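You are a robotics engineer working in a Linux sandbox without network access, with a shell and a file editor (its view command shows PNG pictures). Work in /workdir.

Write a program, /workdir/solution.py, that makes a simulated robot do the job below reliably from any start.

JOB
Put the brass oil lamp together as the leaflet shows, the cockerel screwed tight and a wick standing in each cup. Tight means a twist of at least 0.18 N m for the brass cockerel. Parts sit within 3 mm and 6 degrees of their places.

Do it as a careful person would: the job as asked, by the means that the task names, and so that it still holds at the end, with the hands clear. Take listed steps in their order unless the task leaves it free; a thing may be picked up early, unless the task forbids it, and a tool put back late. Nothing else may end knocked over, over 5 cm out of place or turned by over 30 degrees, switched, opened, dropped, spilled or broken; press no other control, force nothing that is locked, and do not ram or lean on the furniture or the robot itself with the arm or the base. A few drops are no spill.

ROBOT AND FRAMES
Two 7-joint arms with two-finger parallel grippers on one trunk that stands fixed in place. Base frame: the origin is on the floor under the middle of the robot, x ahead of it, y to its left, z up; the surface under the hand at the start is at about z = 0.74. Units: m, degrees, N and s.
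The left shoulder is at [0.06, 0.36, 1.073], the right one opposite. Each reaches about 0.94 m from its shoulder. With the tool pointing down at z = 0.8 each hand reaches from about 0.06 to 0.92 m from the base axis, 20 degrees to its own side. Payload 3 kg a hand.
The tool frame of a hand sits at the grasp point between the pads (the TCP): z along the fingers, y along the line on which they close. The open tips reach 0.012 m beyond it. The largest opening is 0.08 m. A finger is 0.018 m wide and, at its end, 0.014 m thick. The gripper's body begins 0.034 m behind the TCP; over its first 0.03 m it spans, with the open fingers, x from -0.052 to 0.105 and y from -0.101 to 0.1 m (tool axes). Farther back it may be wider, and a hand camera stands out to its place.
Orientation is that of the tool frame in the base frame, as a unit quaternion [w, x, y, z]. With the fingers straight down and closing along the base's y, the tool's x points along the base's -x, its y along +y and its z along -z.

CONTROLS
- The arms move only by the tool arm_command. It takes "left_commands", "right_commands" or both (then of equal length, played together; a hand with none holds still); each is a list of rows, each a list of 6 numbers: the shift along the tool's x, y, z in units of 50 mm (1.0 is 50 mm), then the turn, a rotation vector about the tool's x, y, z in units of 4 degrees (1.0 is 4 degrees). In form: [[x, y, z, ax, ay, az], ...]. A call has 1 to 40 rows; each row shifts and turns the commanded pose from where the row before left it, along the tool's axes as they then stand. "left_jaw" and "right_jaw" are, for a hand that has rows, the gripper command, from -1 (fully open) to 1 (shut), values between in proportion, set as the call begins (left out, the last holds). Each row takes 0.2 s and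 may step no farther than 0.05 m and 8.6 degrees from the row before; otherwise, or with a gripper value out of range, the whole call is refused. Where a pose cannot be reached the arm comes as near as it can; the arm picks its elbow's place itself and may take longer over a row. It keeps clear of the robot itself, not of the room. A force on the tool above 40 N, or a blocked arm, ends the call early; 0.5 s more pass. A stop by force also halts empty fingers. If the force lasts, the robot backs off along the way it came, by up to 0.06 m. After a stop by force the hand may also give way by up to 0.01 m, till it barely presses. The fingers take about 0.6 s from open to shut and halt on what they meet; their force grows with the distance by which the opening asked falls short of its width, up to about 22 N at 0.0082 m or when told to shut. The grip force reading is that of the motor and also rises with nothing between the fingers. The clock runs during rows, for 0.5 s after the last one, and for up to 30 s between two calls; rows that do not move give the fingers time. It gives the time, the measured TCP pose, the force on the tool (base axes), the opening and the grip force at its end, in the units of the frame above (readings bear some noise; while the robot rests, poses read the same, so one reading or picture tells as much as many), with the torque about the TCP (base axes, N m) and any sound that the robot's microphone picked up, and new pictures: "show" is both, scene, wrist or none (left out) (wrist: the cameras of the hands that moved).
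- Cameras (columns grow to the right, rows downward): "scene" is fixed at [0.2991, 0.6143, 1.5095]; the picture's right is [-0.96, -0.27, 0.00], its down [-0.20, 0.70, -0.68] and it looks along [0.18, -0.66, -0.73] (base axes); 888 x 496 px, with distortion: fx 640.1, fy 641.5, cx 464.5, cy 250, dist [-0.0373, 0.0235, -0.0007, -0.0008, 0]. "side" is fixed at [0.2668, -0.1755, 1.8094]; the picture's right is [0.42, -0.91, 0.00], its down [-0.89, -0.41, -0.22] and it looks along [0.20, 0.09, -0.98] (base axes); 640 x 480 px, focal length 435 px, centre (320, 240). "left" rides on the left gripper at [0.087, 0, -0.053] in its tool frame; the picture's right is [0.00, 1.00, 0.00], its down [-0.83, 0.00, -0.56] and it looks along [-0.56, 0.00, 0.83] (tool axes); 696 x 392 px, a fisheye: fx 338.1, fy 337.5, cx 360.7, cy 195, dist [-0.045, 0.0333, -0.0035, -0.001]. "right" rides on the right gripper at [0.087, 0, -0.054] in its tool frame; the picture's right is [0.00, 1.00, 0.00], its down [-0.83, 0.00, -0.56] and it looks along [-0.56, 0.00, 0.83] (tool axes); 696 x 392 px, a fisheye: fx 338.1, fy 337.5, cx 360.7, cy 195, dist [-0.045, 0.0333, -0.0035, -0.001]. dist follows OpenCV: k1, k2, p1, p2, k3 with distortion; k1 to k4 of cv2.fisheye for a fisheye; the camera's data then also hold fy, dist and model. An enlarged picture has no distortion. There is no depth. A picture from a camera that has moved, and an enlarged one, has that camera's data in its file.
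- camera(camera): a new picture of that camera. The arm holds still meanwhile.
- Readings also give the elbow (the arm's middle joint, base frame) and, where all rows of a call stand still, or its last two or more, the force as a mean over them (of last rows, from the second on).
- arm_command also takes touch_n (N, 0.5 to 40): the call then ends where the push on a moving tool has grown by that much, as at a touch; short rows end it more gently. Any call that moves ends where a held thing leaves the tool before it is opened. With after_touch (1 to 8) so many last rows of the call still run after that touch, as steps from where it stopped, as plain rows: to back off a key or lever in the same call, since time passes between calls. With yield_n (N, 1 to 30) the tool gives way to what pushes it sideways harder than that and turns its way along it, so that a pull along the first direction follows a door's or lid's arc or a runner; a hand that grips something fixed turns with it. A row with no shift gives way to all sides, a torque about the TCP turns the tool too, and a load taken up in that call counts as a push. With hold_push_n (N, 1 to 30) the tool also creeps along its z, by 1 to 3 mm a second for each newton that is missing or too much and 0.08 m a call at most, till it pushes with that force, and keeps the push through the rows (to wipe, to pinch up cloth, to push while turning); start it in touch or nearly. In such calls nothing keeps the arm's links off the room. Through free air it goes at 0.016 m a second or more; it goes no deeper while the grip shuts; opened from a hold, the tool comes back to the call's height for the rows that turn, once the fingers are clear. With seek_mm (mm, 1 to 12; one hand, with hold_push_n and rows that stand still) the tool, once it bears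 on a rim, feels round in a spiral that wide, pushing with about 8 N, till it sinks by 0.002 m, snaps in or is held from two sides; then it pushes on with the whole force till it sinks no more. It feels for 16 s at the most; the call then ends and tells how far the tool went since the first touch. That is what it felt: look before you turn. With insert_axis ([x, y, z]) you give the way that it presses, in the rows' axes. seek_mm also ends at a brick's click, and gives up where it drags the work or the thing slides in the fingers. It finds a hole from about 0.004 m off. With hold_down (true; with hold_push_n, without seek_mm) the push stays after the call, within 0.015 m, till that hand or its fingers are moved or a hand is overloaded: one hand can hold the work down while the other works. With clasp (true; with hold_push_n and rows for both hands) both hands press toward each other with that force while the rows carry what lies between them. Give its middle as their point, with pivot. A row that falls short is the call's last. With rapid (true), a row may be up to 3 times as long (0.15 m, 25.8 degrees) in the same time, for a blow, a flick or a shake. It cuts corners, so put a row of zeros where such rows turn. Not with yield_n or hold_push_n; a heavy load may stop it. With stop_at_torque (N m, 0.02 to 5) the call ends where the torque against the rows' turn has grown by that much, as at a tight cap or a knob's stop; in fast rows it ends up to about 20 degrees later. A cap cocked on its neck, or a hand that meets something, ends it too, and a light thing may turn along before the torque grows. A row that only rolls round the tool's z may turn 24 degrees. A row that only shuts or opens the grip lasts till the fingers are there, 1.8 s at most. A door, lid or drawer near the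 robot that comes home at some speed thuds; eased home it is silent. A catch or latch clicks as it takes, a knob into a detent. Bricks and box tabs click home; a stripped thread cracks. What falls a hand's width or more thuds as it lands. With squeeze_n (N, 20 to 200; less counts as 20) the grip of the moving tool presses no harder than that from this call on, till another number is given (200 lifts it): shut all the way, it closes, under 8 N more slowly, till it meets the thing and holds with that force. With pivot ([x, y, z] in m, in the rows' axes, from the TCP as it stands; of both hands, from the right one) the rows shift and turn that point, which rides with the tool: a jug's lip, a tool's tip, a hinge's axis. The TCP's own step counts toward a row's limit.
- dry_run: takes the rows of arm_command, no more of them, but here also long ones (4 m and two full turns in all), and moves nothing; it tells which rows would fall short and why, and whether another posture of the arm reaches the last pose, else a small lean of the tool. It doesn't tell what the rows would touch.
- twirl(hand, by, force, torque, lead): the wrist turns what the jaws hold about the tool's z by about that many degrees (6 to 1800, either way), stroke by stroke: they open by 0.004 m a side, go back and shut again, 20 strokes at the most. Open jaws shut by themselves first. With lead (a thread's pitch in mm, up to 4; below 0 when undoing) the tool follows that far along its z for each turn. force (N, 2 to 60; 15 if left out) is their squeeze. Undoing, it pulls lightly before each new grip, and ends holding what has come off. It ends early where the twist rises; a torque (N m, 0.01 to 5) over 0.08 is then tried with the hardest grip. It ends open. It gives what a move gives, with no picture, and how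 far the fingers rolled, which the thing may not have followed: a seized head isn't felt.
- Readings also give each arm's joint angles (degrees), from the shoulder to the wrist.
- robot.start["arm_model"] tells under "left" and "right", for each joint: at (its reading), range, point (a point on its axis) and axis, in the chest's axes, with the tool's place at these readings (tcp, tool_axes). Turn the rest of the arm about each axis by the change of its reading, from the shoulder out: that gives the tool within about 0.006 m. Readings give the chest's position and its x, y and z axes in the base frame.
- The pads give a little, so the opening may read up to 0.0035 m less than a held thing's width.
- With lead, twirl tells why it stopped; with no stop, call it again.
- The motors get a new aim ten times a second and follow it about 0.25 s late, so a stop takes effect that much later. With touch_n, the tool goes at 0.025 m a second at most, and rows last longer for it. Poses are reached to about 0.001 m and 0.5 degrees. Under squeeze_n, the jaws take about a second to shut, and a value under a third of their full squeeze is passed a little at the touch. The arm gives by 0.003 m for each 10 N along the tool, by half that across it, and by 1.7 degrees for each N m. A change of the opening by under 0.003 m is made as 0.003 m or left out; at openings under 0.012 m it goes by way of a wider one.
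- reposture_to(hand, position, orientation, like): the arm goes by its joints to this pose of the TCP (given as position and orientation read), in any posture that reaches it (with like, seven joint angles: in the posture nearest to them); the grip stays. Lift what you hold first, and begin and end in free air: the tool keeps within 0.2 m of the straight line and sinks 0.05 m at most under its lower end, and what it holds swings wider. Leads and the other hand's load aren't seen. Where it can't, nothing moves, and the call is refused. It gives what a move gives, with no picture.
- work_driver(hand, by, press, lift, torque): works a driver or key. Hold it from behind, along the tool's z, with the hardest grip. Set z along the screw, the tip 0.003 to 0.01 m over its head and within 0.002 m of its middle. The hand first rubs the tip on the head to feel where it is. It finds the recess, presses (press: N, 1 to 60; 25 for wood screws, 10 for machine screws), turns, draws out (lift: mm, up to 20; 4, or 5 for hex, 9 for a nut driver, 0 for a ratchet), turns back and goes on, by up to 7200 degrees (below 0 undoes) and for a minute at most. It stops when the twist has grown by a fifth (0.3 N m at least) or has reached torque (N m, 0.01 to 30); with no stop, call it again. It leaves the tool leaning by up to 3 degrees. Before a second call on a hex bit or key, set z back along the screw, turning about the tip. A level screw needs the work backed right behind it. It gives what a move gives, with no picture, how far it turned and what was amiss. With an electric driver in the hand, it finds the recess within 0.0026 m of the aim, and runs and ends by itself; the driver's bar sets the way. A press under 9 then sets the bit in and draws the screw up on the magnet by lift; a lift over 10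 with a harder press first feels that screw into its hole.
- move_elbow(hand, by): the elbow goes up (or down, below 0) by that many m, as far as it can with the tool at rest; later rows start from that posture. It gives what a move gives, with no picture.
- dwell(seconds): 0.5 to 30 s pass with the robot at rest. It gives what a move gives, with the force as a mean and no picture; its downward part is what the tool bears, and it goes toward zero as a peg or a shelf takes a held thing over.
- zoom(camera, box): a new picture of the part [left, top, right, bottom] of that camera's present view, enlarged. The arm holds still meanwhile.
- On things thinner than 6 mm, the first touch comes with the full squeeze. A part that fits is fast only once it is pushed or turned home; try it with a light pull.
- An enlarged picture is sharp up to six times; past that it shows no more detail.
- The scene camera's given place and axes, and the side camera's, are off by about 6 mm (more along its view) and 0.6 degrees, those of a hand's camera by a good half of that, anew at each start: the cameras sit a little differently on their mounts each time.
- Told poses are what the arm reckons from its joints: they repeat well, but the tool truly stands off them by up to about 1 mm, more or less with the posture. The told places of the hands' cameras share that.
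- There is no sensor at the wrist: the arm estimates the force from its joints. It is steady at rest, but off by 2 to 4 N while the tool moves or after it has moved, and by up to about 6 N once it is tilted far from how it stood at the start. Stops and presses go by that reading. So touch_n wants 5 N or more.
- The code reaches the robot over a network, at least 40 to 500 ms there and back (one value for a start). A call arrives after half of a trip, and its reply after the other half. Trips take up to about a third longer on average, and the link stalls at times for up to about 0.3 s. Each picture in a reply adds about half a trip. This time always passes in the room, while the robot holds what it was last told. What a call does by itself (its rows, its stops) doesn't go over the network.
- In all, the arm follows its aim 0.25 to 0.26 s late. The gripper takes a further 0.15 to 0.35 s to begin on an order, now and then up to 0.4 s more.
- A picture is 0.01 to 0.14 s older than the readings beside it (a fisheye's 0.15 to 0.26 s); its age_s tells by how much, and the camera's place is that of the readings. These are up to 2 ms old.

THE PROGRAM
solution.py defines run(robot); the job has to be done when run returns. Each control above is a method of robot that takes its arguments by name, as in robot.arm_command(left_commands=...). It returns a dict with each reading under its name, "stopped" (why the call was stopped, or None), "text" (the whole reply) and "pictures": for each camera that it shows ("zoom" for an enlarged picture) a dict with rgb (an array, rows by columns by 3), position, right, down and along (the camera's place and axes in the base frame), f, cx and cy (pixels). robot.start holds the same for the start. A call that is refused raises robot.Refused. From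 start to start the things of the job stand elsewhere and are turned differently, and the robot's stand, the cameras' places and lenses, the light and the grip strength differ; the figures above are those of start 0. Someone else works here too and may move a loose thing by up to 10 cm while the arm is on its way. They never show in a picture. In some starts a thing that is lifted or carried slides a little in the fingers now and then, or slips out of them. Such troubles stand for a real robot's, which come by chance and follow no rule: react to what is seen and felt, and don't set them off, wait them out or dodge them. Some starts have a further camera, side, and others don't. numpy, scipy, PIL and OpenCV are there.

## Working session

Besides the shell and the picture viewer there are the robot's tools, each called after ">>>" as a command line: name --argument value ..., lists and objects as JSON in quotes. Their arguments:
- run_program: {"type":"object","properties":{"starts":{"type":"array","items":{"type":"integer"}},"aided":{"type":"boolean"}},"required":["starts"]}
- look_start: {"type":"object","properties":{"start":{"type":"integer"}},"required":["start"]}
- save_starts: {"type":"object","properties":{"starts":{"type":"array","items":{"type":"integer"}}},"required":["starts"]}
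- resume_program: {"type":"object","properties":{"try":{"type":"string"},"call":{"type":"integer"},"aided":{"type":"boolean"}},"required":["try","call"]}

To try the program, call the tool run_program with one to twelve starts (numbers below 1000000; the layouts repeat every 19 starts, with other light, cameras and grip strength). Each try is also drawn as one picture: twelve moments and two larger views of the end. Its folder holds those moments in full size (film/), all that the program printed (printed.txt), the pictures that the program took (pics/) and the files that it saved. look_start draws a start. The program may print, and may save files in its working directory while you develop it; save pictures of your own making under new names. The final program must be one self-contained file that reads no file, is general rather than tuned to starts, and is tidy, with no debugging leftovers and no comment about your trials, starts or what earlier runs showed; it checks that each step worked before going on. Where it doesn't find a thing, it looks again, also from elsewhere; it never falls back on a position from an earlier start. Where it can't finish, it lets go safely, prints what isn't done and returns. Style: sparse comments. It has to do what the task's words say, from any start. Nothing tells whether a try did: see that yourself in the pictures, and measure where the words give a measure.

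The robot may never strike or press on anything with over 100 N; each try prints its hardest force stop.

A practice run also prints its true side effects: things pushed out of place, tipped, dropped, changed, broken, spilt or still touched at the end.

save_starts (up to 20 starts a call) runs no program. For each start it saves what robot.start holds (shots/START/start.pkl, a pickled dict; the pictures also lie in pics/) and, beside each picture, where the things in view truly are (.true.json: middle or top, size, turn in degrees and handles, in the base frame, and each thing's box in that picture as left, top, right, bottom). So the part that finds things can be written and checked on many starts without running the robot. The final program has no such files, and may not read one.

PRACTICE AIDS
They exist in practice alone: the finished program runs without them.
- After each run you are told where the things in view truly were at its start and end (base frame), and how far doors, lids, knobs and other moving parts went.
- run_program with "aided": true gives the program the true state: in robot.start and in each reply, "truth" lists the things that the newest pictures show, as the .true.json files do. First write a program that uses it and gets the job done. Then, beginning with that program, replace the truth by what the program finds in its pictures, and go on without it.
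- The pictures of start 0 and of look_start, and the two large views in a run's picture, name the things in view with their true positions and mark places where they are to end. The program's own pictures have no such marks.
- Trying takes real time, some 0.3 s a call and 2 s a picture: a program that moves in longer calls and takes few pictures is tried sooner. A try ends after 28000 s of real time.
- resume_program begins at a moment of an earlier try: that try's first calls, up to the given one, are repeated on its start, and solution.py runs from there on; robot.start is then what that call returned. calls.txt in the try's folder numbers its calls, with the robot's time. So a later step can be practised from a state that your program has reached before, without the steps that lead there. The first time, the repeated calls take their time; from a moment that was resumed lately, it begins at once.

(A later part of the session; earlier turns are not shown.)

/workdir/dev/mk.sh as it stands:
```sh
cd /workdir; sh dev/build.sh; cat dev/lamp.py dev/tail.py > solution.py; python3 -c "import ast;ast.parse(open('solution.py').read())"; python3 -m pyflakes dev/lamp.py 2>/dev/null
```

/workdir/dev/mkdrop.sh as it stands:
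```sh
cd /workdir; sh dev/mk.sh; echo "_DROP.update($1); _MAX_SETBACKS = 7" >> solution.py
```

```bash
cd /workdir; OMP_NUM_THREADS=1 timeout 500 python3 dev/mock.py 0 5 2>&1 | cut -c1-200; sh dev/mkdrop.sh "{'cockerel':.7,'wick':.25,'cup':.15,'bulbous stem':.5,'ribbed stem':.5,'crown':.4}"; tail -1 solution.py
```

```text
0 ok 10s @[ 0.52 -0.01] bul crl ril cor cur.9 cur.9 cur.9 cul.9 cul.9 wir wil wil wil.8 wir.6
5 ok 7s @[0.56 0.09] bur.8 crl ril cor.9 cur.9 cur.9 cul.9 cul.9 cul.4 wir wil wir wil wir
_DROP.update({'cockerel':.7,'wick':.25,'cup':.15,'bulbous stem':.5,'ribbed stem':.5,'crown':.4}); _MAX_SETBACKS = 7
```

>>> run_program --starts '[57,58,59,60,61,62,63,64,65,66,67,68]' --aided true

```text
start 57: the program ran to its end; ended at 1580 s after 944 calls; force stops 0; side effects: none; picture: runs/016_start57/film.png
truly, at the start (base frame, m): lamp foot middle [0.524, -0.005, 0.831], turned 175.0 degrees; bulbous stem middle [0.392, 0.044, 0.768], turned 140.0 degrees; five-armed crown middle [0.599, 0.192, 0.751], turned 74.0 degrees; ribbed stem middle [0.366, -0.02, 0.761], turned 21.0 degrees; oil cup middle [0.659, -0.188, 0.751], turned 59.0 degrees; cotton wick middle [0.626, -0.089, 0.757], turned -165.0 degrees; oil cup middle [0.349, -0.237, 0.751], turned 101.0 degrees; cotton wick middle [0.427, -0.231, 0.757], turned 33.0 degrees; oil cup middle [0.358, -0.107, 0.751], turned 69.0 degrees; cotton wick middle [0.544, -0.3, 0.757], turned 96.0 degrees; oil cup middle [0.574, -0.167, 0.751], turned 7.0 degrees; cotton wick middle [0.463, -0.113, 0.757], turned -157.0 degrees; oil cup middle [0.53, -0.242, 0.751], turned 3.0 degrees; cotton wick middle [0.588, -0.243, 0.757], turned 151.0 degrees; brass cockerel middle [0.305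, 0.11, 0.774], turned -74.0 degrees; biscuit middle [0.459, -0.439, 0.756], turned -90.0 degrees
truly, at the end (base frame, m): lamp foot middle [0.523, -0.005, 0.831], turned 174.0 degrees; bulbous stem middle [0.523, -0.006, 0.818], turned 21.0 degrees; five-armed crown middle [0.518, -0.009, 0.857], turned 125.0 degrees; ribbed stem middle [0.523, -0.005, 0.889], turned 179.0 degrees; oil cup middle [0.469, -0.044, 0.856], turned 80.0 degrees; cotton wick middle [0.544, 0.056, 0.873], turned -168.0 degrees; oil cup middle [0.47, 0.034, 0.856], turned -176.0 degrees; cotton wick middle [0.543, -0.068, 0.873], turned -24.0 degrees; oil cup middle [0.544, 0.057, 0.856], turned 5.0 degrees; cotton wick middle [0.588, -0.006, 0.873], turned -39.0 degrees; oil cup middle [0.588, -0.006, 0.856], turned 97.0 degrees; cotton wick middle [0.469, -0.044, 0.873], turned 33.0 degrees; oil cup middle [0.543, -0.068, 0.856], turned 140.0 degrees; cotton wick middle [0.469, 0.033, 0.873], turned 136.0 degrees; brass cockerel middle [0.523, -0.005, 0.944], turned -57.0 degrees; oil cake middle [0.418, -0.511, 0.762], turned -90.0 degrees
Setback: dev drop bulbous stem.
Setback: the crown has moved.
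Setback: dev drop ribbed stem.
Setback: dev drop wick.
Setback: dev drop wick.
Setback: dev drop wick.
Setback: the fingers did not close on the wick.
DONE 944 calls 1580.2 s

start 58: the program ran to its end; ended at 3552 s after 1840 calls; force stops 0; side effects: none; picture: runs/016_start58/film.png
truly, at the start (base frame, m): lamp foot middle [0.568, 0.042, 0.831], turned 91.0 degrees; bulbous stem middle [0.445, 0.175, 0.768], turned 83.0 degrees; five-armed crown middle [0.615, 0.241, 0.751], turned -103.0 degrees; ribbed stem middle [0.431, 0.113, 0.761], turned -114.0 degrees; oil cup middle [0.407, -0.24, 0.751], turned -71.0 degrees; cotton wick middle [0.407, -0.119, 0.757], turned 57.0 degrees; oil cup middle [0.411, -0.048, 0.751], turned -82.0 degrees; cotton wick middle [0.386, 0.005, 0.757], turned -5.0 degrees; oil cup middle [0.694, -0.263, 0.751], turned 13.0 degrees; cotton wick middle [0.676, -0.079, 0.757], turned 78.0 degrees; oil cup middle [0.541, -0.176, 0.751], turned -23.0 degrees; cotton wick middle [0.664, 0.002, 0.757], turned 11.0 degrees; oil cup middle [0.641, -0.182, 0.751], turned 148.0 degrees; cotton wick middle [0.61, -0.25, 0.757], turned 101.0 degrees; brass cockerel middle [0.343, 0.233, 0.774], turned -19.0 degrees; fudge middle [0.591, -0.389, 0.758], turned -6.0 degrees
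truly, at the end (base frame, m): lamp foot middle [0.568, 0.042, 0.831], turned 91.0 degrees; bulbous stem middle [0.569, 0.043, 0.818], turned 80.0 degrees; five-armed crown middle [0.572, 0.037, 0.857], turned -149.0 degrees; ribbed stem middle [0.568, 0.042, 0.889], turned -131.0 degrees; oil cup middle [0.407, -0.24, 0.751], turned -71.0 degrees; cotton wick middle [0.407, -0.119, 0.757], turned 57.0 degrees; oil cup middle [0.411, -0.048, 0.751], turned -82.0 degrees; cotton wick middle [0.386, 0.005, 0.757], turned -5.0 degrees; oil cup middle [0.694, -0.263, 0.751], turned 13.0 degrees; cotton wick middle [0.676, -0.079, 0.757], turned 78.0 degrees; oil cup middle [0.541, -0.176, 0.751], turned -23.0 degrees; cotton wick middle [0.42, 0.03, 0.757], turned 131.0 degrees; oil cup middle [0.641, -0.182, 0.751], turned 148.0 degrees; cotton wick middle [0.61, -0.25, 0.757], turned 101.0 degrees; brass cockerel middle [0.361, 0.091, 0.76], turned -49.0 degrees; oil cake middle [0.468, -0.461, 0.762], turned -90.0 degrees
Setback: dev drop crown.
Setback: dev drop cockerel.
Not done: cockerel, cup, cup, cup, cup, cup, wick, wick, wick, wick, wick, tightening
FAILED 1840 calls 3552.3 s

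start 59: the program ran to its end; ended at 1386 s after 838 calls; force stops 0; side effects: none; picture: runs/016_start59/film.png
truly, at the start (base frame, m): lamp foot middle [0.678, 0.056, 0.831], turned -35.0 degrees; bulbous stem middle [0.493, 0.037, 0.768], turned 99.0 degrees; five-armed crown middle [0.716, 0.294, 0.751], turned -89.0 degrees; ribbed stem middle [0.396, 0.022, 0.761], turned 63.0 degrees; oil cup middle [0.411, 0.195, 0.751], turned -113.0 degrees; cotton wick middle [0.734, -0.204, 0.757], turned -163.0 degrees; oil cup middle [0.62, -0.261, 0.751], turned -56.0 degrees; cotton wick middle [0.772, -0.203, 0.757], turned -85.0 degrees; oil cup middle [0.391, -0.143, 0.751], turned 143.0 degrees; cotton wick middle [0.455, -0.215, 0.757], turned -146.0 degrees; oil cup middle [0.415, -0.066, 0.751], turned -135.0 degrees; cotton wick middle [0.639, -0.187, 0.757], turned 87.0 degrees; oil cup middle [0.592, -0.129, 0.751], turned -80.0 degrees; cotton wick middle [0.782, -0.279, 0.757], turned -103.0 degrees; brass cockerel middle [0.476, 0.115, 0.774], turned -145.0 degrees; biscuit middle [0.559, -0.389, 0.756], turned -90.0 degrees
truly, at the end (base frame, m): lamp foot middle [0.678, 0.055, 0.831], turned -35.0 degrees; bulbous stem middle [0.678, 0.055, 0.818], turned 128.0 degrees; five-armed crown middle [0.683, 0.059, 0.857], turned -54.0 degrees; ribbed stem middle [0.678, 0.055, 0.889], turned -178.0 degrees; oil cup middle [0.658, -0.008, 0.856], turned -131.0 degrees; cotton wick middle [0.731, 0.016, 0.873], turned -63.0 degrees; oil cup middle [0.731, 0.017, 0.856], turned -84.0 degrees; cotton wick middle [0.658, -0.007, 0.873], turned -28.0 degrees; oil cup middle [0.73, 0.093, 0.856], turned 96.0 degrees;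 cotton wick middle [0.656, 0.119, 0.873], turned -129.0 degrees; oil cup middle [0.657, 0.118, 0.856], turned -132.0 degrees; cotton wick middle [0.614, 0.054, 0.873], turned 117.0 degrees; oil cup middle [0.612, 0.054, 0.856], turned -5.0 degrees; cotton wick middle [0.73, 0.093, 0.873], turned 36.0 degrees; brass cockerel middle [0.678, 0.055, 0.944], turned 130.0 degrees; oil cake middle [0.518, -0.461, 0.762], turned -90.0 degrees
Setback: dev drop bulbous stem.
Setback: dev drop crown.
Setback: dev drop ribbed stem.
Setback: dev drop cup.
Setback: dev drop cup.
Setback: the left arm fell short.
Setback: the left arm fell short.
DONE 838 calls 1385.7 s

start 60: the program ran to its end; ended at 1670 s after 920 calls; force stops 0; side effects: none; picture: runs/016_start60/film.png
truly, at the start (base frame, m): lamp foot middle [0.438, -0.034, 0.831], turned -5.0 degrees; bulbous stem middle [0.49, -0.22, 0.768], turned -86.0 degrees; five-armed crown middle [0.629, 0.17, 0.751], turned -102.0 degrees; ribbed stem middle [0.356, 0.14, 0.761], turned 49.0 degrees; oil cup middle [0.696, 0.015, 0.751], turned 160.0 degrees; cotton wick middle [0.407, -0.31, 0.757], turned 163.0 degrees; oil cup middle [0.593, -0.244, 0.751], turned 84.0 degrees; cotton wick middle [0.554, -0.005, 0.757], turned 28.0 degrees; oil cup middle [0.628, -0.038, 0.751], turned 92.0 degrees; cotton wick middle [0.678, -0.131, 0.757], turned 148.0 degrees; oil cup middle [0.561, -0.129, 0.751], turned -144.0 degrees; cotton wick middle [0.512, -0.292, 0.757], turned 5.0 degrees; oil cup middle [0.35, -0.165, 0.751], turned 57.0 degrees; cotton wick middle [0.656, -0.233, 0.757], turned -28.0 degrees; brass cockerel middle [0.435, 0.162, 0.774], turned -164.0 degrees; biscuit middle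 [0.509, -0.439, 0.756], turned -90.0 degrees
truly, at the end (base frame, m): lamp foot middle [0.437, -0.035, 0.831], turned -5.0 degrees; bulbous stem middle [0.437, -0.035, 0.818], turned -118.0 degrees; five-armed crown middle [0.444, -0.035, 0.857], turned -92.0 degrees; ribbed stem middle [0.438, -0.035, 0.889], turned 77.0 degrees; oil cup middle [0.46, 0.027, 0.856], turned 65.0 degrees; cotton wick middle [0.384, 0.005, 0.873], turned 156.0 degrees; oil cup middle [0.383, -0.071, 0.856], turned 77.0 degrees; cotton wick middle [0.46, 0.027, 0.873], turned 53.0 degrees; oil cup middle [0.385, 0.006, 0.856], turned 138.0 degrees; cotton wick middle [0.504, -0.038, 0.873], turned -111.0 degrees; oil cup middle [0.456, -0.099, 0.856], turned 88.0 degrees; cotton wick middle [0.384, -0.071, 0.873], turned 55.0 degrees; oil cup middle [0.504, -0.037, 0.856], turned 112.0 degrees; cotton wick middle [0.456, -0.099, 0.873], turned 45.0 degrees; brass cockerel middle [0.438, -0.035, 0.944], turned 125.0 degrees; oil cake middle [0.468, -0.511, 0.762], turned -90.0 degrees
Setback: dev drop bulbous stem.
Setback: dev drop cockerel.
Setback: the left arm fell short.
Setback: dev drop cup.
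Setback: dev drop cup.
Setback: dev drop cup.
DONE 920 calls 1669.8 s

start 61: the program ran to its end; ended at 1109 s after 541 calls; force stops 0; side effects: none; picture: runs/016_start61/film.png
truly, at the start (base frame, m): lamp foot middle [0.709, 0.116, 0.831], turned 174.0 degrees; bulbous stem middle [0.481, 0.38, 0.768], turned -83.0 degrees; five-armed crown middle [0.718, 0.354, 0.751], turned 8.0 degrees; ribbed stem middle [0.407, 0.143, 0.761], turned -157.0 degrees; oil cup middle [0.545, -0.077, 0.751], turned 88.0 degrees; cotton wick middle [0.584, 0.02, 0.757], turned -129.0 degrees; oil cup middle [0.413, -0.171, 0.751], turned 7.0 degrees; cotton wick middle [0.52, 0.009, 0.757], turned 89.0 degrees; oil cup middle [0.552, 0.11, 0.751], turned -5.0 degrees; cotton wick middle [0.453, -0.027, 0.757], turned -18.0 degrees; oil cup middle [0.471, 0.074, 0.751], turned 153.0 degrees; cotton wick middle [0.706, -0.1, 0.757], turned 2.0 degrees; oil cup middle [0.628, -0.113, 0.751], turned 164.0 degrees; cotton wick middle [0.697, -0.054, 0.757], turned -29.0 degrees; brass cockerel middle [0.5, 0.258, 0.774], turned 37.0 degrees; biscuit middle [0.559, -0.289, 0.756], turned -90.0 degrees
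truly, at the end (base frame, m): lamp foot middle [0.709, 0.116, 0.831], turned 174.0 degrees; bulbous stem middle [0.709, 0.116, 0.818], turned -102.0 degrees; five-armed crown middle [0.709, 0.122, 0.857], turned 6.0 degrees; ribbed stem middle [0.709, 0.116, 0.889], turned -147.0 degrees; oil cup middle [0.545, -0.077, 0.751], turned 88.0 degrees; cotton wick middle [0.584, 0.02, 0.757], turned -129.0 degrees; oil cup middle [0.413, -0.171, 0.751], turned 7.0 degrees; cotton wick middle [0.52, 0.009, 0.757], turned 89.0 degrees; oil cup middle [0.552, 0.11, 0.751], turned -5.0 degrees; cotton wick middle [0.453, -0.027, 0.757], turned -18.0 degrees; oil cup middle [0.471, 0.074, 0.751], turned 153.0 degrees; cotton wick middle [0.706, -0.1, 0.757], turned 2.0 degrees; oil cup middle [0.628, -0.113, 0.751], turned 164.0 degrees; cotton wick middle [0.697, -0.054, 0.757], turned -29.0 degrees; brass cockerel middle [0.403, 0.21, 0.77], turned -161.0 degrees; leaflet middle [0.944, 0.074, 0.873], turned -95.0 degrees
truly, parts that move: red box left front ear turns from 90 (shut) to 0 (open) degrees: -0 at the start, -0 to -0 on the way, -0 at the end
Setback: dev drop cockerel.
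Setback: no cockerel is in sight.
Setback: no cockerel is in sight.
Setback: no cockerel is in sight.
Setback: no cockerel is in sight.
Setback: no cockerel is in sight.
Setback: no cockerel is in sight.
Setback: no cockerel is in sight.
^^^^^^^^^^^^^^^^^^^^^^^^^^^^
SystemError: too many setbacks

FAILED 541 calls 1109.1 s

start 62: the program ran to its end; ended at 1765 s after 1003 calls; force stops 0; side effects: lamp bird was dropped, not set down; lamp vase was dropped, not set down; lamp neck was dropped, not set down; picture: runs/016_start62/film.png
truly, at the start (base frame, m): lamp foot middle [0.569, 0.098, 0.831], turned 88.0 degrees; bulbous stem middle [0.363, 0.355, 0.768], turned 88.0 degrees; five-armed crown middle [0.516, 0.307, 0.751], turned -170.0 degrees; ribbed stem middle [0.392, 0.114, 0.761], turned 136.0 degrees; oil cup middle [0.394, -0.22, 0.751], turned -114.0 degrees; cotton wick middle [0.449, 0.041, 0.757], turned -101.0 degrees; oil cup middle [0.76, -0.149, 0.751], turned -103.0 degrees; cotton wick middle [0.687, -0.087, 0.757], turned -18.0 degrees; oil cup middle [0.648, -0.235, 0.751], turned 137.0 degrees; cotton wick middle [0.343, -0.034, 0.757], turned 143.0 degrees; oil cup middle [0.516, -0.166, 0.751], turned -174.0 degrees; cotton wick middle [0.699, -0.17, 0.757], turned -116.0 degrees; oil cup middle [0.414, -0.079, 0.751], turned 81.0 degrees; cotton wick middle [0.577, -0.137, 0.757], turned -86.0 degrees; brass cockerel middle [0.439, 0.177, 0.774], turned -77.0 degrees; fudge middle [0.591, -0.339, 0.758], turned -6.0 degrees
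truly, at the end (base frame, m): lamp foot middle [0.566, 0.098, 0.831], turned 85.0 degrees; bulbous stem middle [0.566, 0.098, 0.818], turned -137.0 degrees; five-armed crown middle [0.561, 0.094, 0.857], turned 135.0 degrees; ribbed stem middle [0.566, 0.098, 0.889], turned -155.0 degrees; oil cup middle [0.507, 0.127, 0.856], turned -47.0 degrees; cotton wick middle [0.576, 0.163, 0.873], turned 176.0 degrees; oil cup middle [0.596, 0.04, 0.856], turned 0.0 degrees; cotton wick middle [0.598, 0.04, 0.873], turned 53.0 degrees; oil cup middle [0.576, 0.164, 0.856], turned 114.0 degrees; cotton wick middle [0.63, 0.108, 0.873], turned 87.0 degrees; oil cup middle [0.631, 0.108, 0.856], turned 136.0 degrees; cotton wick middle [0.52, 0.052, 0.873], turned -70.0 degrees; oil cup middle [0.52, 0.051, 0.856], turned 60.0 degrees; cotton wick middle [0.507, 0.127, 0.873], turned -113.0 degrees; brass cockerel middle [0.566, 0.098, 0.944], turned 122.0 degrees; red box left front ear middle [0.407, -0.513, 0.741], turned to -0.0 degrees (shut 90.0, open 0.0)
truly, parts that move: red box left front ear turns from 90 (shut) to 0 (open) degrees: -0 at the start, -0 to -0 on the way, -0 at the end
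Setback: stopped in row 4 (left hand): the held thing left the tool; the commanded pose is now the measured one.
Setback: dev drop bulbous stem.
Setback: the bulbous stem has moved.
Setback: dev drop crown.
Setback: dev drop ribbed stem.
Setback: the right arm fell short.
Setback: dev drop cockerel.
Setback: the right arm fell short.
Setback: dev drop wick.
DONE 1003 calls 1765.3 s

start 63: the program ran to its end; ended at 1103 s after 632 calls; force stops 0; side effects: none; picture: runs/016_start63/film.png
truly, at the start (base frame, m): lamp foot middle [0.556, 0.042, 0.831], turned 92.0 degrees; bulbous stem middle [0.416, 0.197, 0.768], turned -128.0 degrees; five-armed crown middle [0.642, 0.279, 0.751], turned -4.0 degrees; ribbed stem middle [0.402, -0.101, 0.761], turned 62.0 degrees; oil cup middle [0.594, -0.083, 0.751], turned 58.0 degrees; cotton wick middle [0.709, -0.083, 0.757], turned -72.0 degrees; oil cup middle [0.632, 0.154, 0.751], turned 89.0 degrees; cotton wick middle [0.347, -0.276, 0.757], turned -101.0 degrees; oil cup middle [0.419, -0.253, 0.751], turned -116.0 degrees; cotton wick middle [0.704, -0.252, 0.757], turned 70.0 degrees; oil cup middle [0.507, -0.158, 0.751], turned 156.0 degrees; cotton wick middle [0.653, -0.119, 0.757], turned -20.0 degrees; oil cup middle [0.631, -0.213, 0.751], turned 63.0 degrees; cotton wick middle [0.719, 0.109, 0.757], turned 135.0 degrees; brass cockerel middle [0.359, 0.32, 0.774], turned 69.0 degrees; biscuit middle [0.509, -0.389, 0.756], turned -90.0 degrees
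truly, at the end (base frame, m): lamp foot middle [0.556, 0.041, 0.831], turned 91.0 degrees; bulbous stem middle [0.556, 0.041, 0.818], turned -131.0 degrees; five-armed crown middle [0.562, 0.042, 0.857], turned -78.0 degrees; ribbed stem middle [0.556, 0.04, 0.889], turned 89.0 degrees; oil cup middle [0.589, -0.017, 0.856], turned 58.0 degrees; cotton wick middle [0.511, -0.01, 0.873], turned -69.0 degrees; oil cup middle [0.621, 0.054, 0.856], turned 11.0 degrees; cotton wick middle [0.621, 0.054, 0.873], turned -135.0 degrees; oil cup middle [0.496, 0.068, 0.856], turned -50.0 degrees; cotton wick middle [0.59, -0.017, 0.873], turned -125.0 degrees; oil cup middle [0.564, 0.105, 0.856], turned 89.0 degrees; cotton wick middle [0.494, 0.07, 0.873], turned -47.0 degrees; oil cup middle [0.511, -0.009, 0.856], turned -27.0 degrees; cotton wick middle [0.564, 0.106, 0.873], turned 80.0 degrees; brass cockerel middle [0.556, 0.041, 0.944], turned 138.0 degrees; oil cake middle [0.468, -0.461, 0.762], turned -90.0 degrees
Setback: dev drop crown.
Setback: dev drop cockerel.
DONE 632 calls 1102.5 s

start 64: the program ran to its end; ended at 405 s after 484 calls; force stops 0; side effects: lamp vase is still touched; picture: runs/016_start64/film.png
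truly, at the start (base frame, m): lamp foot middle [0.662, -0.006, 0.831], turned 95.0 degrees; bulbous stem middle [0.569, -0.159, 0.768], turned -127.0 degrees; five-armed crown middle [0.685, 0.219, 0.751], turned 164.0 degrees; ribbed stem middle [0.541, -0.086, 0.761], turned 81.0 degrees; oil cup middle [0.803, -0.034, 0.751], turned -177.0 degrees; cotton wick middle [0.685, -0.214, 0.757], turned -88.0 degrees; oil cup middle [0.697, -0.136, 0.751], turned 169.0 degrees; cotton wick middle [0.54, -0.03, 0.757], turned 119.0 degrees; oil cup middle [0.781, 0.071, 0.751], turned -143.0 degrees; cotton wick middle [0.753, -0.125, 0.757], turned -15.0 degrees; oil cup middle [0.457, -0.29, 0.751], turned -114.0 degrees; cotton wick middle [0.447, -0.125, 0.757], turned -84.0 degrees; oil cup middle [0.715, -0.299, 0.751], turned 150.0 degrees; cotton wick middle [0.438, -0.175, 0.757], turned 112.0 degrees; brass cockerel middle [0.448, -0.022, 0.774], turned -35.0 degrees; pittu tube middle [0.735, 0.38, 0.802], turned 90.0 degrees
truly, at the end (base frame, m): lamp foot middle [0.66, 0.058, 0.831], turned 96.0 degrees; bulbous stem middle [0.417, 0.145, 1.058], turned 40.0 degrees; five-armed crown middle [0.685, 0.219, 0.751], turned 164.0 degrees; ribbed stem middle [0.541, -0.086, 0.761], turned 81.0 degrees; oil cup middle [0.803, -0.034, 0.751], turned -177.0 degrees; cotton wick middle [0.685, -0.214, 0.757], turned -88.0 degrees; oil cup middle [0.697, -0.136, 0.751], turned 169.0 degrees; cotton wick middle [0.54, -0.03, 0.757], turned 119.0 degrees; oil cup middle [0.781, 0.071, 0.751], turned -143.0 degrees; cotton wick middle [0.753, -0.125, 0.757], turned -15.0 degrees; oil cup middle [0.457, -0.29, 0.751], turned -114.0 degrees; cotton wick middle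 [0.447, -0.125, 0.757], turned -84.0 degrees; oil cup middle [0.715, -0.299, 0.751], turned 150.0 degrees; cotton wick middle [0.438, -0.175, 0.757], turned 112.0 degrees; brass cockerel middle [0.448, -0.022, 0.774], turned -35.0 degrees; sieve disc middle [0.555, 0.465, 0.752], turned 90.0 degrees
Setback: the foot has moved.
Setback: dev drop bulbous stem.
Setback: the right arm fell short.
Setback: there is no room to set the bulbous stem down.
Setback: there is no room to set the bulbous stem down.
Setback: there is no room to set the bulbous stem down.
Setback: there is no room to set the bulbous stem down.
Setback: there is no room to set the bulbous stem down.
^^^^^^^^^^^^^^^^^^^^^^^^^^^^
SystemError: too many setbacks

FAILED 484 calls 388.5 s

start 65: the program ran to its end; ended at 1517 s after 845 calls; force stops 0; side effects: none; picture: runs/016_start65/film.png
truly, at the start (base frame, m): lamp foot middle [0.682, -0.021, 0.831], turned 6.0 degrees; bulbous stem middle [0.476, 0.209, 0.768], turned 32.0 degrees; five-armed crown middle [0.667, 0.198, 0.751], turned 34.0 degrees; ribbed stem middle [0.461, -0.054, 0.761], turned -97.0 degrees; oil cup middle [0.532, -0.092, 0.751], turned 60.0 degrees; cotton wick middle [0.631, -0.125, 0.757], turned -83.0 degrees; oil cup middle [0.631, -0.185, 0.751], turned 110.0 degrees; cotton wick middle [0.708, -0.319, 0.757], turned -7.0 degrees; oil cup middle [0.431, 0.1, 0.751], turned -153.0 degrees; cotton wick middle [0.554, -0.34, 0.757], turned 177.0 degrees; oil cup middle [0.546, -0.013, 0.751], turned 174.0 degrees; cotton wick middle [0.687, -0.139, 0.757], turned 76.0 degrees; oil cup middle [0.785, -0.222, 0.751], turned -168.0 degrees; cotton wick middle [0.398, -0.314, 0.757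], turned 42.0 degrees; brass cockerel middle [0.414, 0.322, 0.774], turned 18.0 degrees; biscuit middle [0.559, -0.439, 0.756], turned -90.0 degrees
truly, at the end (base frame, m): lamp foot middle [0.63, -0.03, 0.831], turned 5.0 degrees; bulbous stem middle [0.63, -0.03, 0.818], turned 7.0 degrees; five-armed crown middle [0.629, -0.025, 0.857], turned 18.0 degrees; ribbed stem middle [0.631, -0.031, 0.889], turned -76.0 degrees; oil cup middle [0.61, -0.093, 0.856], turned 72.0 degrees; cotton wick middle [0.611, 0.031, 0.873], turned -64.0 degrees; oil cup middle [0.684, -0.069, 0.856], turned -150.0 degrees; cotton wick middle [0.684, -0.069, 0.873], turned 24.0 degrees; oil cup middle [0.684, 0.007, 0.856], turned 111.0 degrees; cotton wick middle [0.61, -0.093, 0.873], turned -82.0 degrees; oil cup middle [0.611, 0.032, 0.856], turned 161.0 degrees; cotton wick middle [0.565, -0.032, 0.873], turned -16.0 degrees; oil cup middle [0.565, -0.031, 0.856], turned 161.0 degrees; cotton wick middle [0.684, 0.007, 0.873], turned -20.0 degrees; brass cockerel middle [0.63, -0.03, 0.944], turned -50.0 degrees; oil cake middle [0.518, -0.511, 0.762], turned -90.0 degrees
Setback: dev drop cup.
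Setback: dev drop wick.
Setback: the wick has swung in the fingers.
Setback: the fingers did not close on the wick.
Setback: the fingers did not close on the wick.
Setback: the fingers did not close on the wick.
Setback: the fingers did not close on the wick.
DONE 845 calls 1517.0 s

start 66: the program ran to its end; ended at 1718 s after 995 calls; force stops 0; side effects: none; picture: runs/016_start66/film.png
truly, at the start (base frame, m): lamp foot middle [0.752, 0.021, 0.831], turned 170.0 degrees; bulbous stem middle [0.666, 0.156, 0.768], turned -8.0 degrees; five-armed crown middle [0.765, 0.306, 0.751], turned -179.0 degrees; ribbed stem middle [0.495, 0.28, 0.761], turned 159.0 degrees; oil cup middle [0.63, 0.239, 0.751], turned -172.0 degrees; cotton wick middle [0.693, -0.102, 0.757], turned -173.0 degrees; oil cup middle [0.783, -0.112, 0.751], turned 149.0 degrees; cotton wick middle [0.539, -0.047, 0.757], turned 167.0 degrees; oil cup middle [0.474, 0.156, 0.751], turned -49.0 degrees; cotton wick middle [0.751, -0.197, 0.757], turned -131.0 degrees; oil cup middle [0.469, 0.067, 0.751], turned -114.0 degrees; cotton wick middle [0.76, 0.194, 0.757], turned 47.0 degrees; oil cup middle [0.511, -0.116, 0.751], turned 169.0 degrees; cotton wick middle [0.572, -0.21, 0.757], turned 93.0 degrees; brass cockerel middle [0.638, 0.338, 0.774], turned 0.0 degrees; biscuit middle [0.609, -0.339, 0.756], turned -90.0 degrees
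truly, at the end (base frame, m): lamp foot middle [0.66, 0.031, 0.831], turned 170.0 degrees; bulbous stem middle [0.66, 0.03, 0.818], turned 55.0 degrees; five-armed crown middle [0.657, 0.025, 0.857], turned 162.0 degrees; ribbed stem middle [0.66, 0.031, 0.889], turned 149.0 degrees; oil cup middle [0.64, 0.094, 0.856], turned 160.0 degrees; cotton wick middle [0.712, -0.008, 0.873], turned -145.0 degrees; oil cup middle [0.639, -0.031, 0.856], turned 176.0 degrees; cotton wick middle [0.64, 0.094, 0.873], turned 97.0 degrees; oil cup middle [0.714, 0.07, 0.856], turned -43.0 degrees; cotton wick middle [0.639, -0.031, 0.873], turned -77.0 degrees; oil cup middle [0.712, -0.007, 0.856], turned -101.0 degrees; cotton wick middle [0.595, 0.03, 0.873], turned 117.0 degrees; oil cup middle [0.594, 0.031, 0.856], turned -109.0 degrees; cotton wick middle [0.714, 0.07, 0.873], turned 4.0 degrees; brass cockerel middle [0.66, 0.031, 0.944], turned 127.0 degrees; red box left front ear middle [0.507, -0.513, 0.741], turned to -0.0 degrees (shut 90.0, open 0.0)
truly, parts that move: red box left front ear turns from 90 (shut) to 0 (open) degrees: -0 at the start, -0 to -0 on the way, -0 at the end
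Setback: the foot has moved.
Setback: dev drop bulbous stem.
Setback: dev drop crown.
Setback: dev drop cockerel.
Setback: something is in the way of the cockerel.
Setback: dev drop cup.
Setback: dev drop wick.
Setback: dev drop wick.
DONE 995 calls 1718.3 s

start 67: the program ran to its end; ended at 1528 s after 869 calls; force stops 0; side effects: lamp cup1 was dropped, not set down; lamp vase was dropped, not set down; lamp neck was dropped, not set down; picture: runs/016_start67/film.png
truly, at the start (base frame, m): lamp foot middle [0.637, 0.024, 0.831], turned 87.0 degrees; bulbous stem middle [0.497, -0.093, 0.768], turned 149.0 degrees; five-armed crown middle [0.673, 0.238, 0.751], turned -27.0 degrees; ribbed stem middle [0.532, 0.238, 0.761], turned -150.0 degrees; oil cup middle [0.506, -0.25, 0.751], turned -150.0 degrees; cotton wick middle [0.773, -0.156, 0.757], turned -160.0 degrees; oil cup middle [0.446, 0.069, 0.751], turned -62.0 degrees; cotton wick middle [0.495, -0.182, 0.757], turned -115.0 degrees; oil cup middle [0.833, 0.007, 0.751], turned 4.0 degrees; cotton wick middle [0.516, 0.006, 0.757], turned -164.0 degrees; oil cup middle [0.839, -0.075, 0.751], turned 144.0 degrees; cotton wick middle [0.798, 0.06, 0.757], turned 44.0 degrees; oil cup middle [0.623, -0.095, 0.751], turned 160.0 degrees; cotton wick middle [0.563, -0.212, 0.757], turned -98.0 degrees; brass cockerel middle [0.472, 0.378, 0.774], turned 156.0 degrees; pittu tube middle [0.735, 0.43, 0.802], turned 90.0 degrees
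truly, at the end (base frame, m): lamp foot middle [0.601, 0.028, 0.831], turned 87.0 degrees; bulbous stem middle [0.601, 0.027, 0.818], turned 136.0 degrees; five-armed crown middle [0.602, 0.033, 0.857], turned -8.0 degrees; ribbed stem middle [0.602, 0.027, 0.889], turned -30.0 degrees; oil cup middle [0.667, 0.038, 0.856], turned 145.0 degrees; cotton wick middle [0.556, -0.021, 0.873], turned 41.0 degrees; oil cup middle [0.611, 0.092, 0.856], turned -100.0 degrees; cotton wick middle [0.666, 0.038, 0.873], turned -164.0 degrees; oil cup middle [0.631, -0.031, 0.856], turned 75.0 degrees; cotton wick middle [0.542, 0.056, 0.873], turned 155.0 degrees; oil cup middle [0.542, 0.056, 0.856], turned 58.0 degrees; cotton wick middle [0.612, 0.092, 0.873], turned 18.0 degrees; oil cup middle [0.556, -0.021, 0.856], turned 131.0 degrees; cotton wick middle [0.631, -0.031, 0.873], turned 35.0 degrees; brass cockerel middle [0.602, 0.027, 0.944], turned 134.0 degrees; red box left front ear middle [0.507, -0.563, 0.741], turned to -0.0 degrees (shut 90.0, open 0.0)
truly, parts that move: red box left front ear turns from 90 (shut) to 0 (open) degrees: -0 at the start, -0 to -0 on the way, -0 at the end
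Setback: dev drop bulbous stem.
Setback: dev drop ribbed stem.
Setback: dev drop cup.
Setback: dev drop cup.
Setback: dev drop wick.
Setback: dev drop wick.
Setback: the fingers did not close on the wick.
DONE 869 calls 1527.7 s

start 68: the program ran to its end; ended at 1550 s after 951 calls; force stops 0; side effects: none; picture: runs/016_start68/film.png
truly, at the start (base frame, m): lamp foot middle [0.639, 0.124, 0.831], turned 88.0 degrees; bulbous stem middle [0.572, -0.013, 0.768], turned -17.0 degrees; five-armed crown middle [0.606, 0.32, 0.751], turned -167.0 degrees; ribbed stem middle [0.481, 0.188, 0.761], turned -163.0 degrees; oil cup middle [0.701, -0.016, 0.751], turned -167.0 degrees; cotton wick middle [0.704, -0.186, 0.757], turned -64.0 degrees; oil cup middle [0.513, 0.085, 0.751], turned 67.0 degrees; cotton wick middle [0.441, -0.009, 0.757], turned -96.0 degrees; oil cup middle [0.772, -0.167, 0.751], turned -104.0 degrees; cotton wick middle [0.681, -0.069, 0.757], turned 162.0 degrees; oil cup middle [0.778, 0.044, 0.751], turned -168.0 degrees; cotton wick middle [0.62, -0.22, 0.757], turned 0.0 degrees; oil cup middle [0.606, -0.118, 0.751], turned -65.0 degrees; cotton wick middle [0.806, -0.071, 0.757], turned 13.0 degrees; brass cockerel middle [0.764, 0.168, 0.774], turned 82.0 degrees; sieve disc middle [0.555, 0.48, 0.752], turned 90.0 degrees
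truly, at the end (base frame, m): lamp foot middle [0.642, 0.128, 0.831], turned 85.0 degrees; bulbous stem middle [0.643, 0.128, 0.818], turned -9.0 degrees; five-armed crown middle [0.645, 0.123, 0.857], turned -154.0 degrees; ribbed stem middle [0.642, 0.128, 0.889], turned 135.0 degrees; oil cup middle [0.595, 0.082, 0.856], turned 178.0 degrees; cotton wick middle [0.708, 0.139, 0.873], turned -145.0 degrees; oil cup middle [0.708, 0.139, 0.856], turned 10.0 degrees; cotton wick middle [0.583, 0.159, 0.873], turned -10.0 degrees; oil cup middle [0.671, 0.069, 0.856], turned 28.0 degrees; cotton wick middle [0.595, 0.082, 0.873], turned 161.0 degrees; oil cup middle [0.653, 0.193, 0.856], turned -132.0 degrees; cotton wick middle [0.654, 0.193, 0.873], turned -26.0 degrees; oil cup middle [0.584, 0.159, 0.856], turned -76.0 degrees; cotton wick middle [0.67, 0.07, 0.873], turned 86.0 degrees; brass cockerel middle [0.642, 0.128, 0.944], turned 139.0 degrees; red box left front ear middle [0.507, -0.513, 0.741], turned to -0.0 degrees (shut 90.0, open 0.0)
truly, parts that move: red box left front ear turns from 90 (shut) to 0 (open) degrees: -0 at the start, -0 to -0 on the way, -0 at the end
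Setback: dev drop ribbed stem.
Setback: dev drop cockerel.
Setback: dev drop cup.
Setback: dev drop cup.
Setback: dev drop wick.
Setback: dev drop wick.
Setback: the fingers did not close on the wick.
DONE 951 calls 1550.0 s
```

```bash
cd /workdir; grep -n -A12 'DROPPED cockerel' runs/016_start58/log.txt | cut -c1-220 | head -16; echo ...; grep -E 'take |way_aside|unblock|draw_out|SETBACK|dry|close_look|stand ' runs/016_start58/log.txt | sed -n 12,50p | cut -c1-170
```

```text
74:[166 266s] DROPPED cockerel (0.344 0.232 0.874 y-199 t4)
75-[167 269s] SETBACK dev drop cockerel
76-[171 277s]    TRUTH new brass cockerel [0.387, 0.215, 0.76] tilt 82 [0.732, 0.788]
77-[185 294s]    fit lamp s=0.61 d(2.6 0.5) turn 0.1 err(-0.2 -0.4 0.0) tilt0 1.1s
78-[188 299s]    fit cockerel s=0.30 d(-3.8 5.8) turn 111.0 err(177.1 -167.6 178.0) tilt82 1.6s
79-[188 299s]    examine -> 4 None 1.6s
80-[191 304s]    fit cockerel s=0.27 d(-8.4 -2.0) turn 20.2 err(172.5 -175.4 178.0) tilt82 1.6s
81-[191 304s]    examine -> 4 None 1.6s
82-[194 312s]    fit cockerel/102 s=0.23 d(6.2 -3.2) turn -4.0 err(-0.8 7.6 8.0) tilt82 2.8s
83-[194 312s]    fit cockerel s=0.27 d(-12.9 -4.8) turn 156.4 err(-19.9 6.0 8.0) tilt82 2.8s
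84-[194 312s]    fit cockerel/102 s=0.20 d(2.4 -16.3) turn -29.8 err(-4.6 -5.5 8.0) tilt82 2.7s
85-[194 312s]    fit cockerel/79 s=0.45 d(6.1 -11.2) turn -18.4 err(-0.9 -0.4 8.0) tilt82 2.6s
86-[194 312s]    fit cockerel/90 s=0.48 d(3.7 -10.2) turn -18.9 err(-3.3 0.6 8.0) tilt82 2.6s
...
[116 189s] take crown left ease 1.20 (0.609 0.241 0.760 y-13 t-0) -> place 2 (0.566 0.041 0.891 y-60 t-0)
[119 200s]    close_look -> crown r0.012 from 0.75/0 (0.609,0.241) 0.66/0 err(-1.0 0.3 0.0) tilt0 1.3s
[135 220s] take ribbed stem left ease 1.20 (0.428 0.110 0.773 y-60 t-0) -> place 3 (0.568 0.042 0.901 y-77 t-0)
[138 224s]    close_look -> ribbed stem r0.012 from 1.10/0 (0.428,0.110) 0.82/0 err(-1.9 -0.1 0.0) tilt0 0.1s
[155 246s] take cockerel right ease 1.20 (0.342 0.231 0.790 y-200 t-0) -> place 4 (0.568 0.043 0.960 y-212 t-0)
[159 255s]    close_look -> cockerel r0.012 from 0.96/0 (0.342,0.231) 0.81/0 err(0.2 -0.5 0.0) tilt0 1.9s
[167 269s] SETBACK dev drop cockerel
[194 312s]    close_look -> cockerel r0.02 from 0.64/102 (0.380,0.226) 0.59/81 err(-0.4 -0.5 8.0) tilt82 14.9s
[194 312s]    way_aside -> cockerel [0.387 0.214] None 0.2s
[194 312s]    unblock -> cockerel False 0.0s
[195 312s] draw_out left (0.387 0.214 0.754 y-18 t-0) (33.4 25.5 0.0)
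[199 332s]    close_look -> cockerel r0.012 from 0.59/81 (0.387,0.214) 0.79/81 err(-1.1 0.3 8.0) tilt82 2.2s
[205 345s]    draw_out -> cockerel True 2.6s
[224 372s]    close_look -> cockerel r0.02 from 0.59/81 (0.420,0.240) 0.65/81 err(-0.8 -1.9 8.0) tilt82 18.6s
[224 372s]    way_aside -> cockerel [0.419 0.239] None 0.2s
[224 372s]    unblock -> cockerel False 0.0s
[225 372s] draw_out left (0.419 0.239 0.754 y-19 t-0) (-29.2 -29.1 0.0)
[229 396s]    close_look -> cockerel r0.012 from 0.65/81 (0.419,0.239) 0.76/81 err(-1.0 -0.2 8.0) tilt82 2.1s
[235 408s]    draw_out -> cockerel True 2.5s
[254 437s]    close_look -> cockerel r0.02 from 0.65/81 (0.390,0.210) 0.62/81 err(-1.1 -1.9 8.0) tilt82 17.9s
[254 437s]    way_aside -> cockerel [0.39 0.21] None 0.2s
[254 437s]    unblock -> cockerel False 0.0s
[255 437s] draw_out left (0.390 0.210 0.754 y-19 t-0) (-29.9 29.9 0.0)
[259 461s]    close_look -> cockerel r0.012 from 0.62/81 (0.390,0.210) 0.78/81 err(-1.2 -0.4 8.0) tilt82 2.0s
[265 473s]    draw_out -> cockerel True 2.4s
[285 500s]    close_look -> cockerel r0.02 from 0.62/81 (0.359,0.240) 0.61/81 err(-0.4 -1.7 8.0) tilt82 16.9s
[285 500s]    way_aside -> cockerel [0.36  0.239] None 0.2s
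[285 500s]    unblock -> cockerel False 0.0s
[287 520s] draw_out right (0.360 0.239 0.754 y-4 t-0) (30.4 -29.3 0.0)
[291 528s]    close_look -> cockerel r0.012 from 0.61/81 (0.360,0.239) 0.70/81 err(-0.9 -0.0 8.0) tilt82 1.9s
[297 540s]    draw_out -> cockerel True 2.3s
[317 570s]    close_look -> cockerel r0.02 from 0.61/81 (0.390,0.210) 0.62/81 err(-0.6 -2.3 8.0) tilt82 16.6s
[317 570s]    way_aside -> cockerel [0.39 0.21] None 0.2s
[317 570s]    unblock -> cockerel False 0.0s
[318 570s] draw_out left (0.390 0.210 0.754 y-4 t-0) (29.6 -29.7 0.0)
[322 593s]    close_look -> cockerel r0.012 from 0.62/81 (0.390,0.210) 0.79/81 err(-1.7 -0.5 8.0) tilt82 2.0s
[328 605s]    draw_out -> cockerel True 2.4s
[347 632s]    close_look -> cockerel r0.02 from 0.62/81 (0.420,0.179) 0.61/81 err(-1.2 -1.7 8.0) tilt82 15.5s
[347 632s]    way_aside -> cockerel [0.42  0.179] None 0.2s
```

```bash
cd /workdir; grep -E 'DROPPED|TRUTH|close_look|find_loose' runs/016_start61/log.txt | tail -22 | cut -c1-190; echo; tail -32 runs/016_start64/log.txt | grep -v '^ ' | cut -c1-200 | head -24
```

```text
[196 464s]    close_look -> cockerel r0.02 from 0.43/0 (0.408,0.217) None err(5.0 6.8 8.0) tilt167 14.0s
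[205 495s]    close_look -> cockerel r0.02 from 0.36/79 (0.403,0.203) None err(-0.4 -7.2 8.0) tilt167 14.8s
[208 514s]    close_look -> cockerel r0.02 from 0.36/79 (0.403,0.203) None err(-0.4 -7.2 8.0) tilt167 14.2s
[212 537s]    close_look -> cockerel r0.02 from 0.36/79 (0.403,0.203) None err(-0.4 -7.2 8.0) tilt167 13.3s
[212 537s]    find_loose -> missing ['cockerel'] cup:1.10(0.552,0.109) cup:1.09(0.470,0.072) wic:1.09(0.519,0.008) cup:1.08(0.411,-0.172) cup:1.08(0.626,-0.115) cup:1.06(0.543,-0.079) wic:1.
[237 588s]    close_look -> cockerel r0.02 from 0.37/102 (0.369,0.184) None err(-33.9 -26.4 8.0) tilt167 13.1s
[241 606s]    close_look -> cockerel r0.02 from 0.37/102 (0.369,0.184) None err(-33.9 -26.4 8.0) tilt167 12.9s
[244 625s]    close_look -> cockerel r0.02 from 0.37/102 (0.369,0.184) None err(-33.9 -26.4 8.0) tilt167 13.5s
[244 625s]    find_loose -> missing ['cockerel'] cup:1.10(0.552,0.109) cup:1.10(0.469,0.073) wic:1.09(0.451,-0.028) cup:1.08(0.628,-0.115) wic:1.08(0.519,0.008) wic:1.07(0.582,0.018) cup:1.0
[266 672s]    find_loose -> missing ['cockerel'] cup:1.12(0.552,0.109) cup:1.10(0.627,-0.116) cup:1.09(0.470,0.072) cup:1.07(0.544,-0.079) wic:1.06(0.452,-0.029) wic:1.05(0.519,0.007) wic:1.
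[290 710s]    find_loose -> missing ['cockerel'] cup:1.11(0.552,0.109) cup:1.09(0.412,-0.172) cup:1.09(0.469,0.071) cup:1.07(0.626,-0.115) cup:1.07(0.543,-0.079) wic:1.06(0.582,0.018) wic:1.
[314 747s]    find_loose -> missing ['cockerel'] cup:1.10(0.544,-0.079) cup:1.10(0.552,0.108) cup:1.10(0.470,0.072) wic:1.08(0.451,-0.028) cup:1.07(0.627,-0.116) wic:1.07(0.519,0.007) wic:1.
[338 785s]    find_loose -> missing ['cockerel'] cup:1.11(0.411,-0.173) cup:1.10(0.470,0.072) cup:1.10(0.552,0.109) cup:1.10(0.627,-0.116) cup:1.08(0.544,-0.079) wic:1.07(0.519,0.007) wic:1.
[362 822s]    find_loose -> missing ['cockerel'] cup:1.11(0.551,0.108) cup:1.09(0.469,0.071) cup:1.08(0.627,-0.116) wic:1.08(0.582,0.019) cup:1.08(0.544,-0.079) cup:1.07(0.412,-0.173) wic:1.
[384 858s]    find_loose -> missing ['cockerel'] cup:1.11(0.544,-0.079) cup:1.10(0.627,-0.116) cup:1.09(0.552,0.109) cup:1.08(0.470,0.073) wic:1.08(0.451,-0.028) wic:1.06(0.705,-0.102) wic:1
[406 893s]    find_loose -> missing ['cockerel'] cup:1.11(0.552,0.108) cup:1.10(0.412,-0.173) cup:1.10(0.470,0.072) cup:1.09(0.627,-0.116) cup:1.06(0.544,-0.078) wic:1.06(0.451,-0.028) wic:1
[428 927s]    find_loose -> missing ['cockerel'] cup:1.12(0.551,0.108) cup:1.09(0.627,-0.116) wic:1.09(0.519,0.008) cup:1.09(0.469,0.071) cup:1.07(0.544,-0.079) wic:1.06(0.582,0.018) cup:1.0
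[450 964s]    find_loose -> missing ['cockerel'] cup:1.11(0.628,-0.116) cup:1.10(0.551,0.110) cup:1.06(0.544,-0.080) cup:1.05(0.469,0.071) cup:1.05(0.412,-0.172) wic:1.05(0.452,-0.028) wic:1
[473 1001s]    find_loose -> missing ['cockerel'] cup:1.12(0.551,0.109) cup:1.10(0.470,0.073) cup:1.09(0.627,-0.116) wic:1.09(0.451,-0.028) cup:1.07(0.412,-0.174) wic:1.06(0.518,0.007) cup:1
[495 1035s]    find_loose -> missing ['cockerel'] cup:1.12(0.551,0.108) cup:1.09(0.543,-0.079) cup:1.08(0.469,0.071) cup:1.08(0.627,-0.116) wic:1.07(0.519,0.008) cup:1.07(0.412,-0.172) wic:1
[518 1072s]    find_loose -> missing ['cockerel'] cup:1.10(0.551,0.109) cup:1.09(0.412,-0.173) cup:1.08(0.627,-0.116) cup:1.08(0.469,0.072) wic:1.07(0.519,0.007) cup:1.06(0.544,-0.080) wic:1
[541 1109s]    find_loose -> missing ['cockerel'] cup:1.12(0.552,0.109) cup:1.09(0.469,0.072) cup:1.08(0.627,-0.116) wic:1.08(0.519,0.008) cup:1.08(0.411,-0.173) wic:1.06(0.582,0.019) cup:1.

[473 388s]    dry right hand would fall short: row 1 (row 1: the arm would meet the other arm; short by 0.005 m and 0.0 degrees; another posture of the arm reaches the last pose)
[474 388s]    dry right hand would fall short: row 1 (row 1: the arm would meet the other arm; short by 0.005 m and 0.0 degrees; another posture of the arm reaches the last pose)
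[475 388s]    dry right hand would fall short: row 1, 2, 3, 4, 5 (row 1: the arm would meet the other arm; short by 0.005 m and 0.0 degrees; another posture of the arm reaches the last pose)
[476 388s]    dry right hand would fall short: row 1, 2, 3, 4, 5 (row 1: the arm would meet the other arm; short by 0.005 m and 0.0 degrees; another posture of the arm reaches the last pose)
[477 388s]    dry right hand would fall short: row 1, 2, 3, 4, 5 (row 1: the arm would meet the other arm; short by 0.005 m and 0.0 degrees; another posture of the arm reaches the last pose)
[478 388s]    dry right hand would fall short: row 1 (row 1: the arm would meet the other arm; short by 0.005 m and 0.0 degrees; another posture of the arm reaches the last pose)
[479 388s]    dry right hand would fall short: row 1, 2, 3, 4, 5 (row 1: the arm would meet the other arm; short by 0.005 m and 0.0 degrees; another posture of the arm reaches the last pose)
[480 388s]    dry right hand would fall short: row 1 (row 1: the arm would meet the other arm; short by 0.005 m and 0.0 degrees; another posture of the arm reaches the last pose)
[481 388s]    dry right hand would fall short: row 1, 2, 3, 4, 5 (row 1: the arm would meet the other arm; short by 0.005 m and 0.0 degrees; another posture of the arm reaches the last pose)
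[482 388s]    dry right hand would fall short: row 1, 2, 3, 4, 5, 6 (row 1: the arm would meet the other arm; short by 0.005 m and 0.0 degrees; another posture of the arm reaches the last pose)
[483 388s]    dry right hand would fall short: row 1, 2, 3, 4, 5 (row 1: the arm would meet the other arm; short by 0.005 m and 0.0 degrees; another posture of the arm reaches the last pose)
[484 388s]    dry right hand would fall short: row 1, 2, 3, 4, 5 (row 1: the arm would meet the other arm; short by 0.005 m and 0.0 degrees; another posture of the arm reaches the last pose)
[484 388s] SETBACK there is no room to set the bulbous stem down
[484 388s]     ~~~~^^^^^^^^^^^^^^^
SystemError: too many setbacks
```

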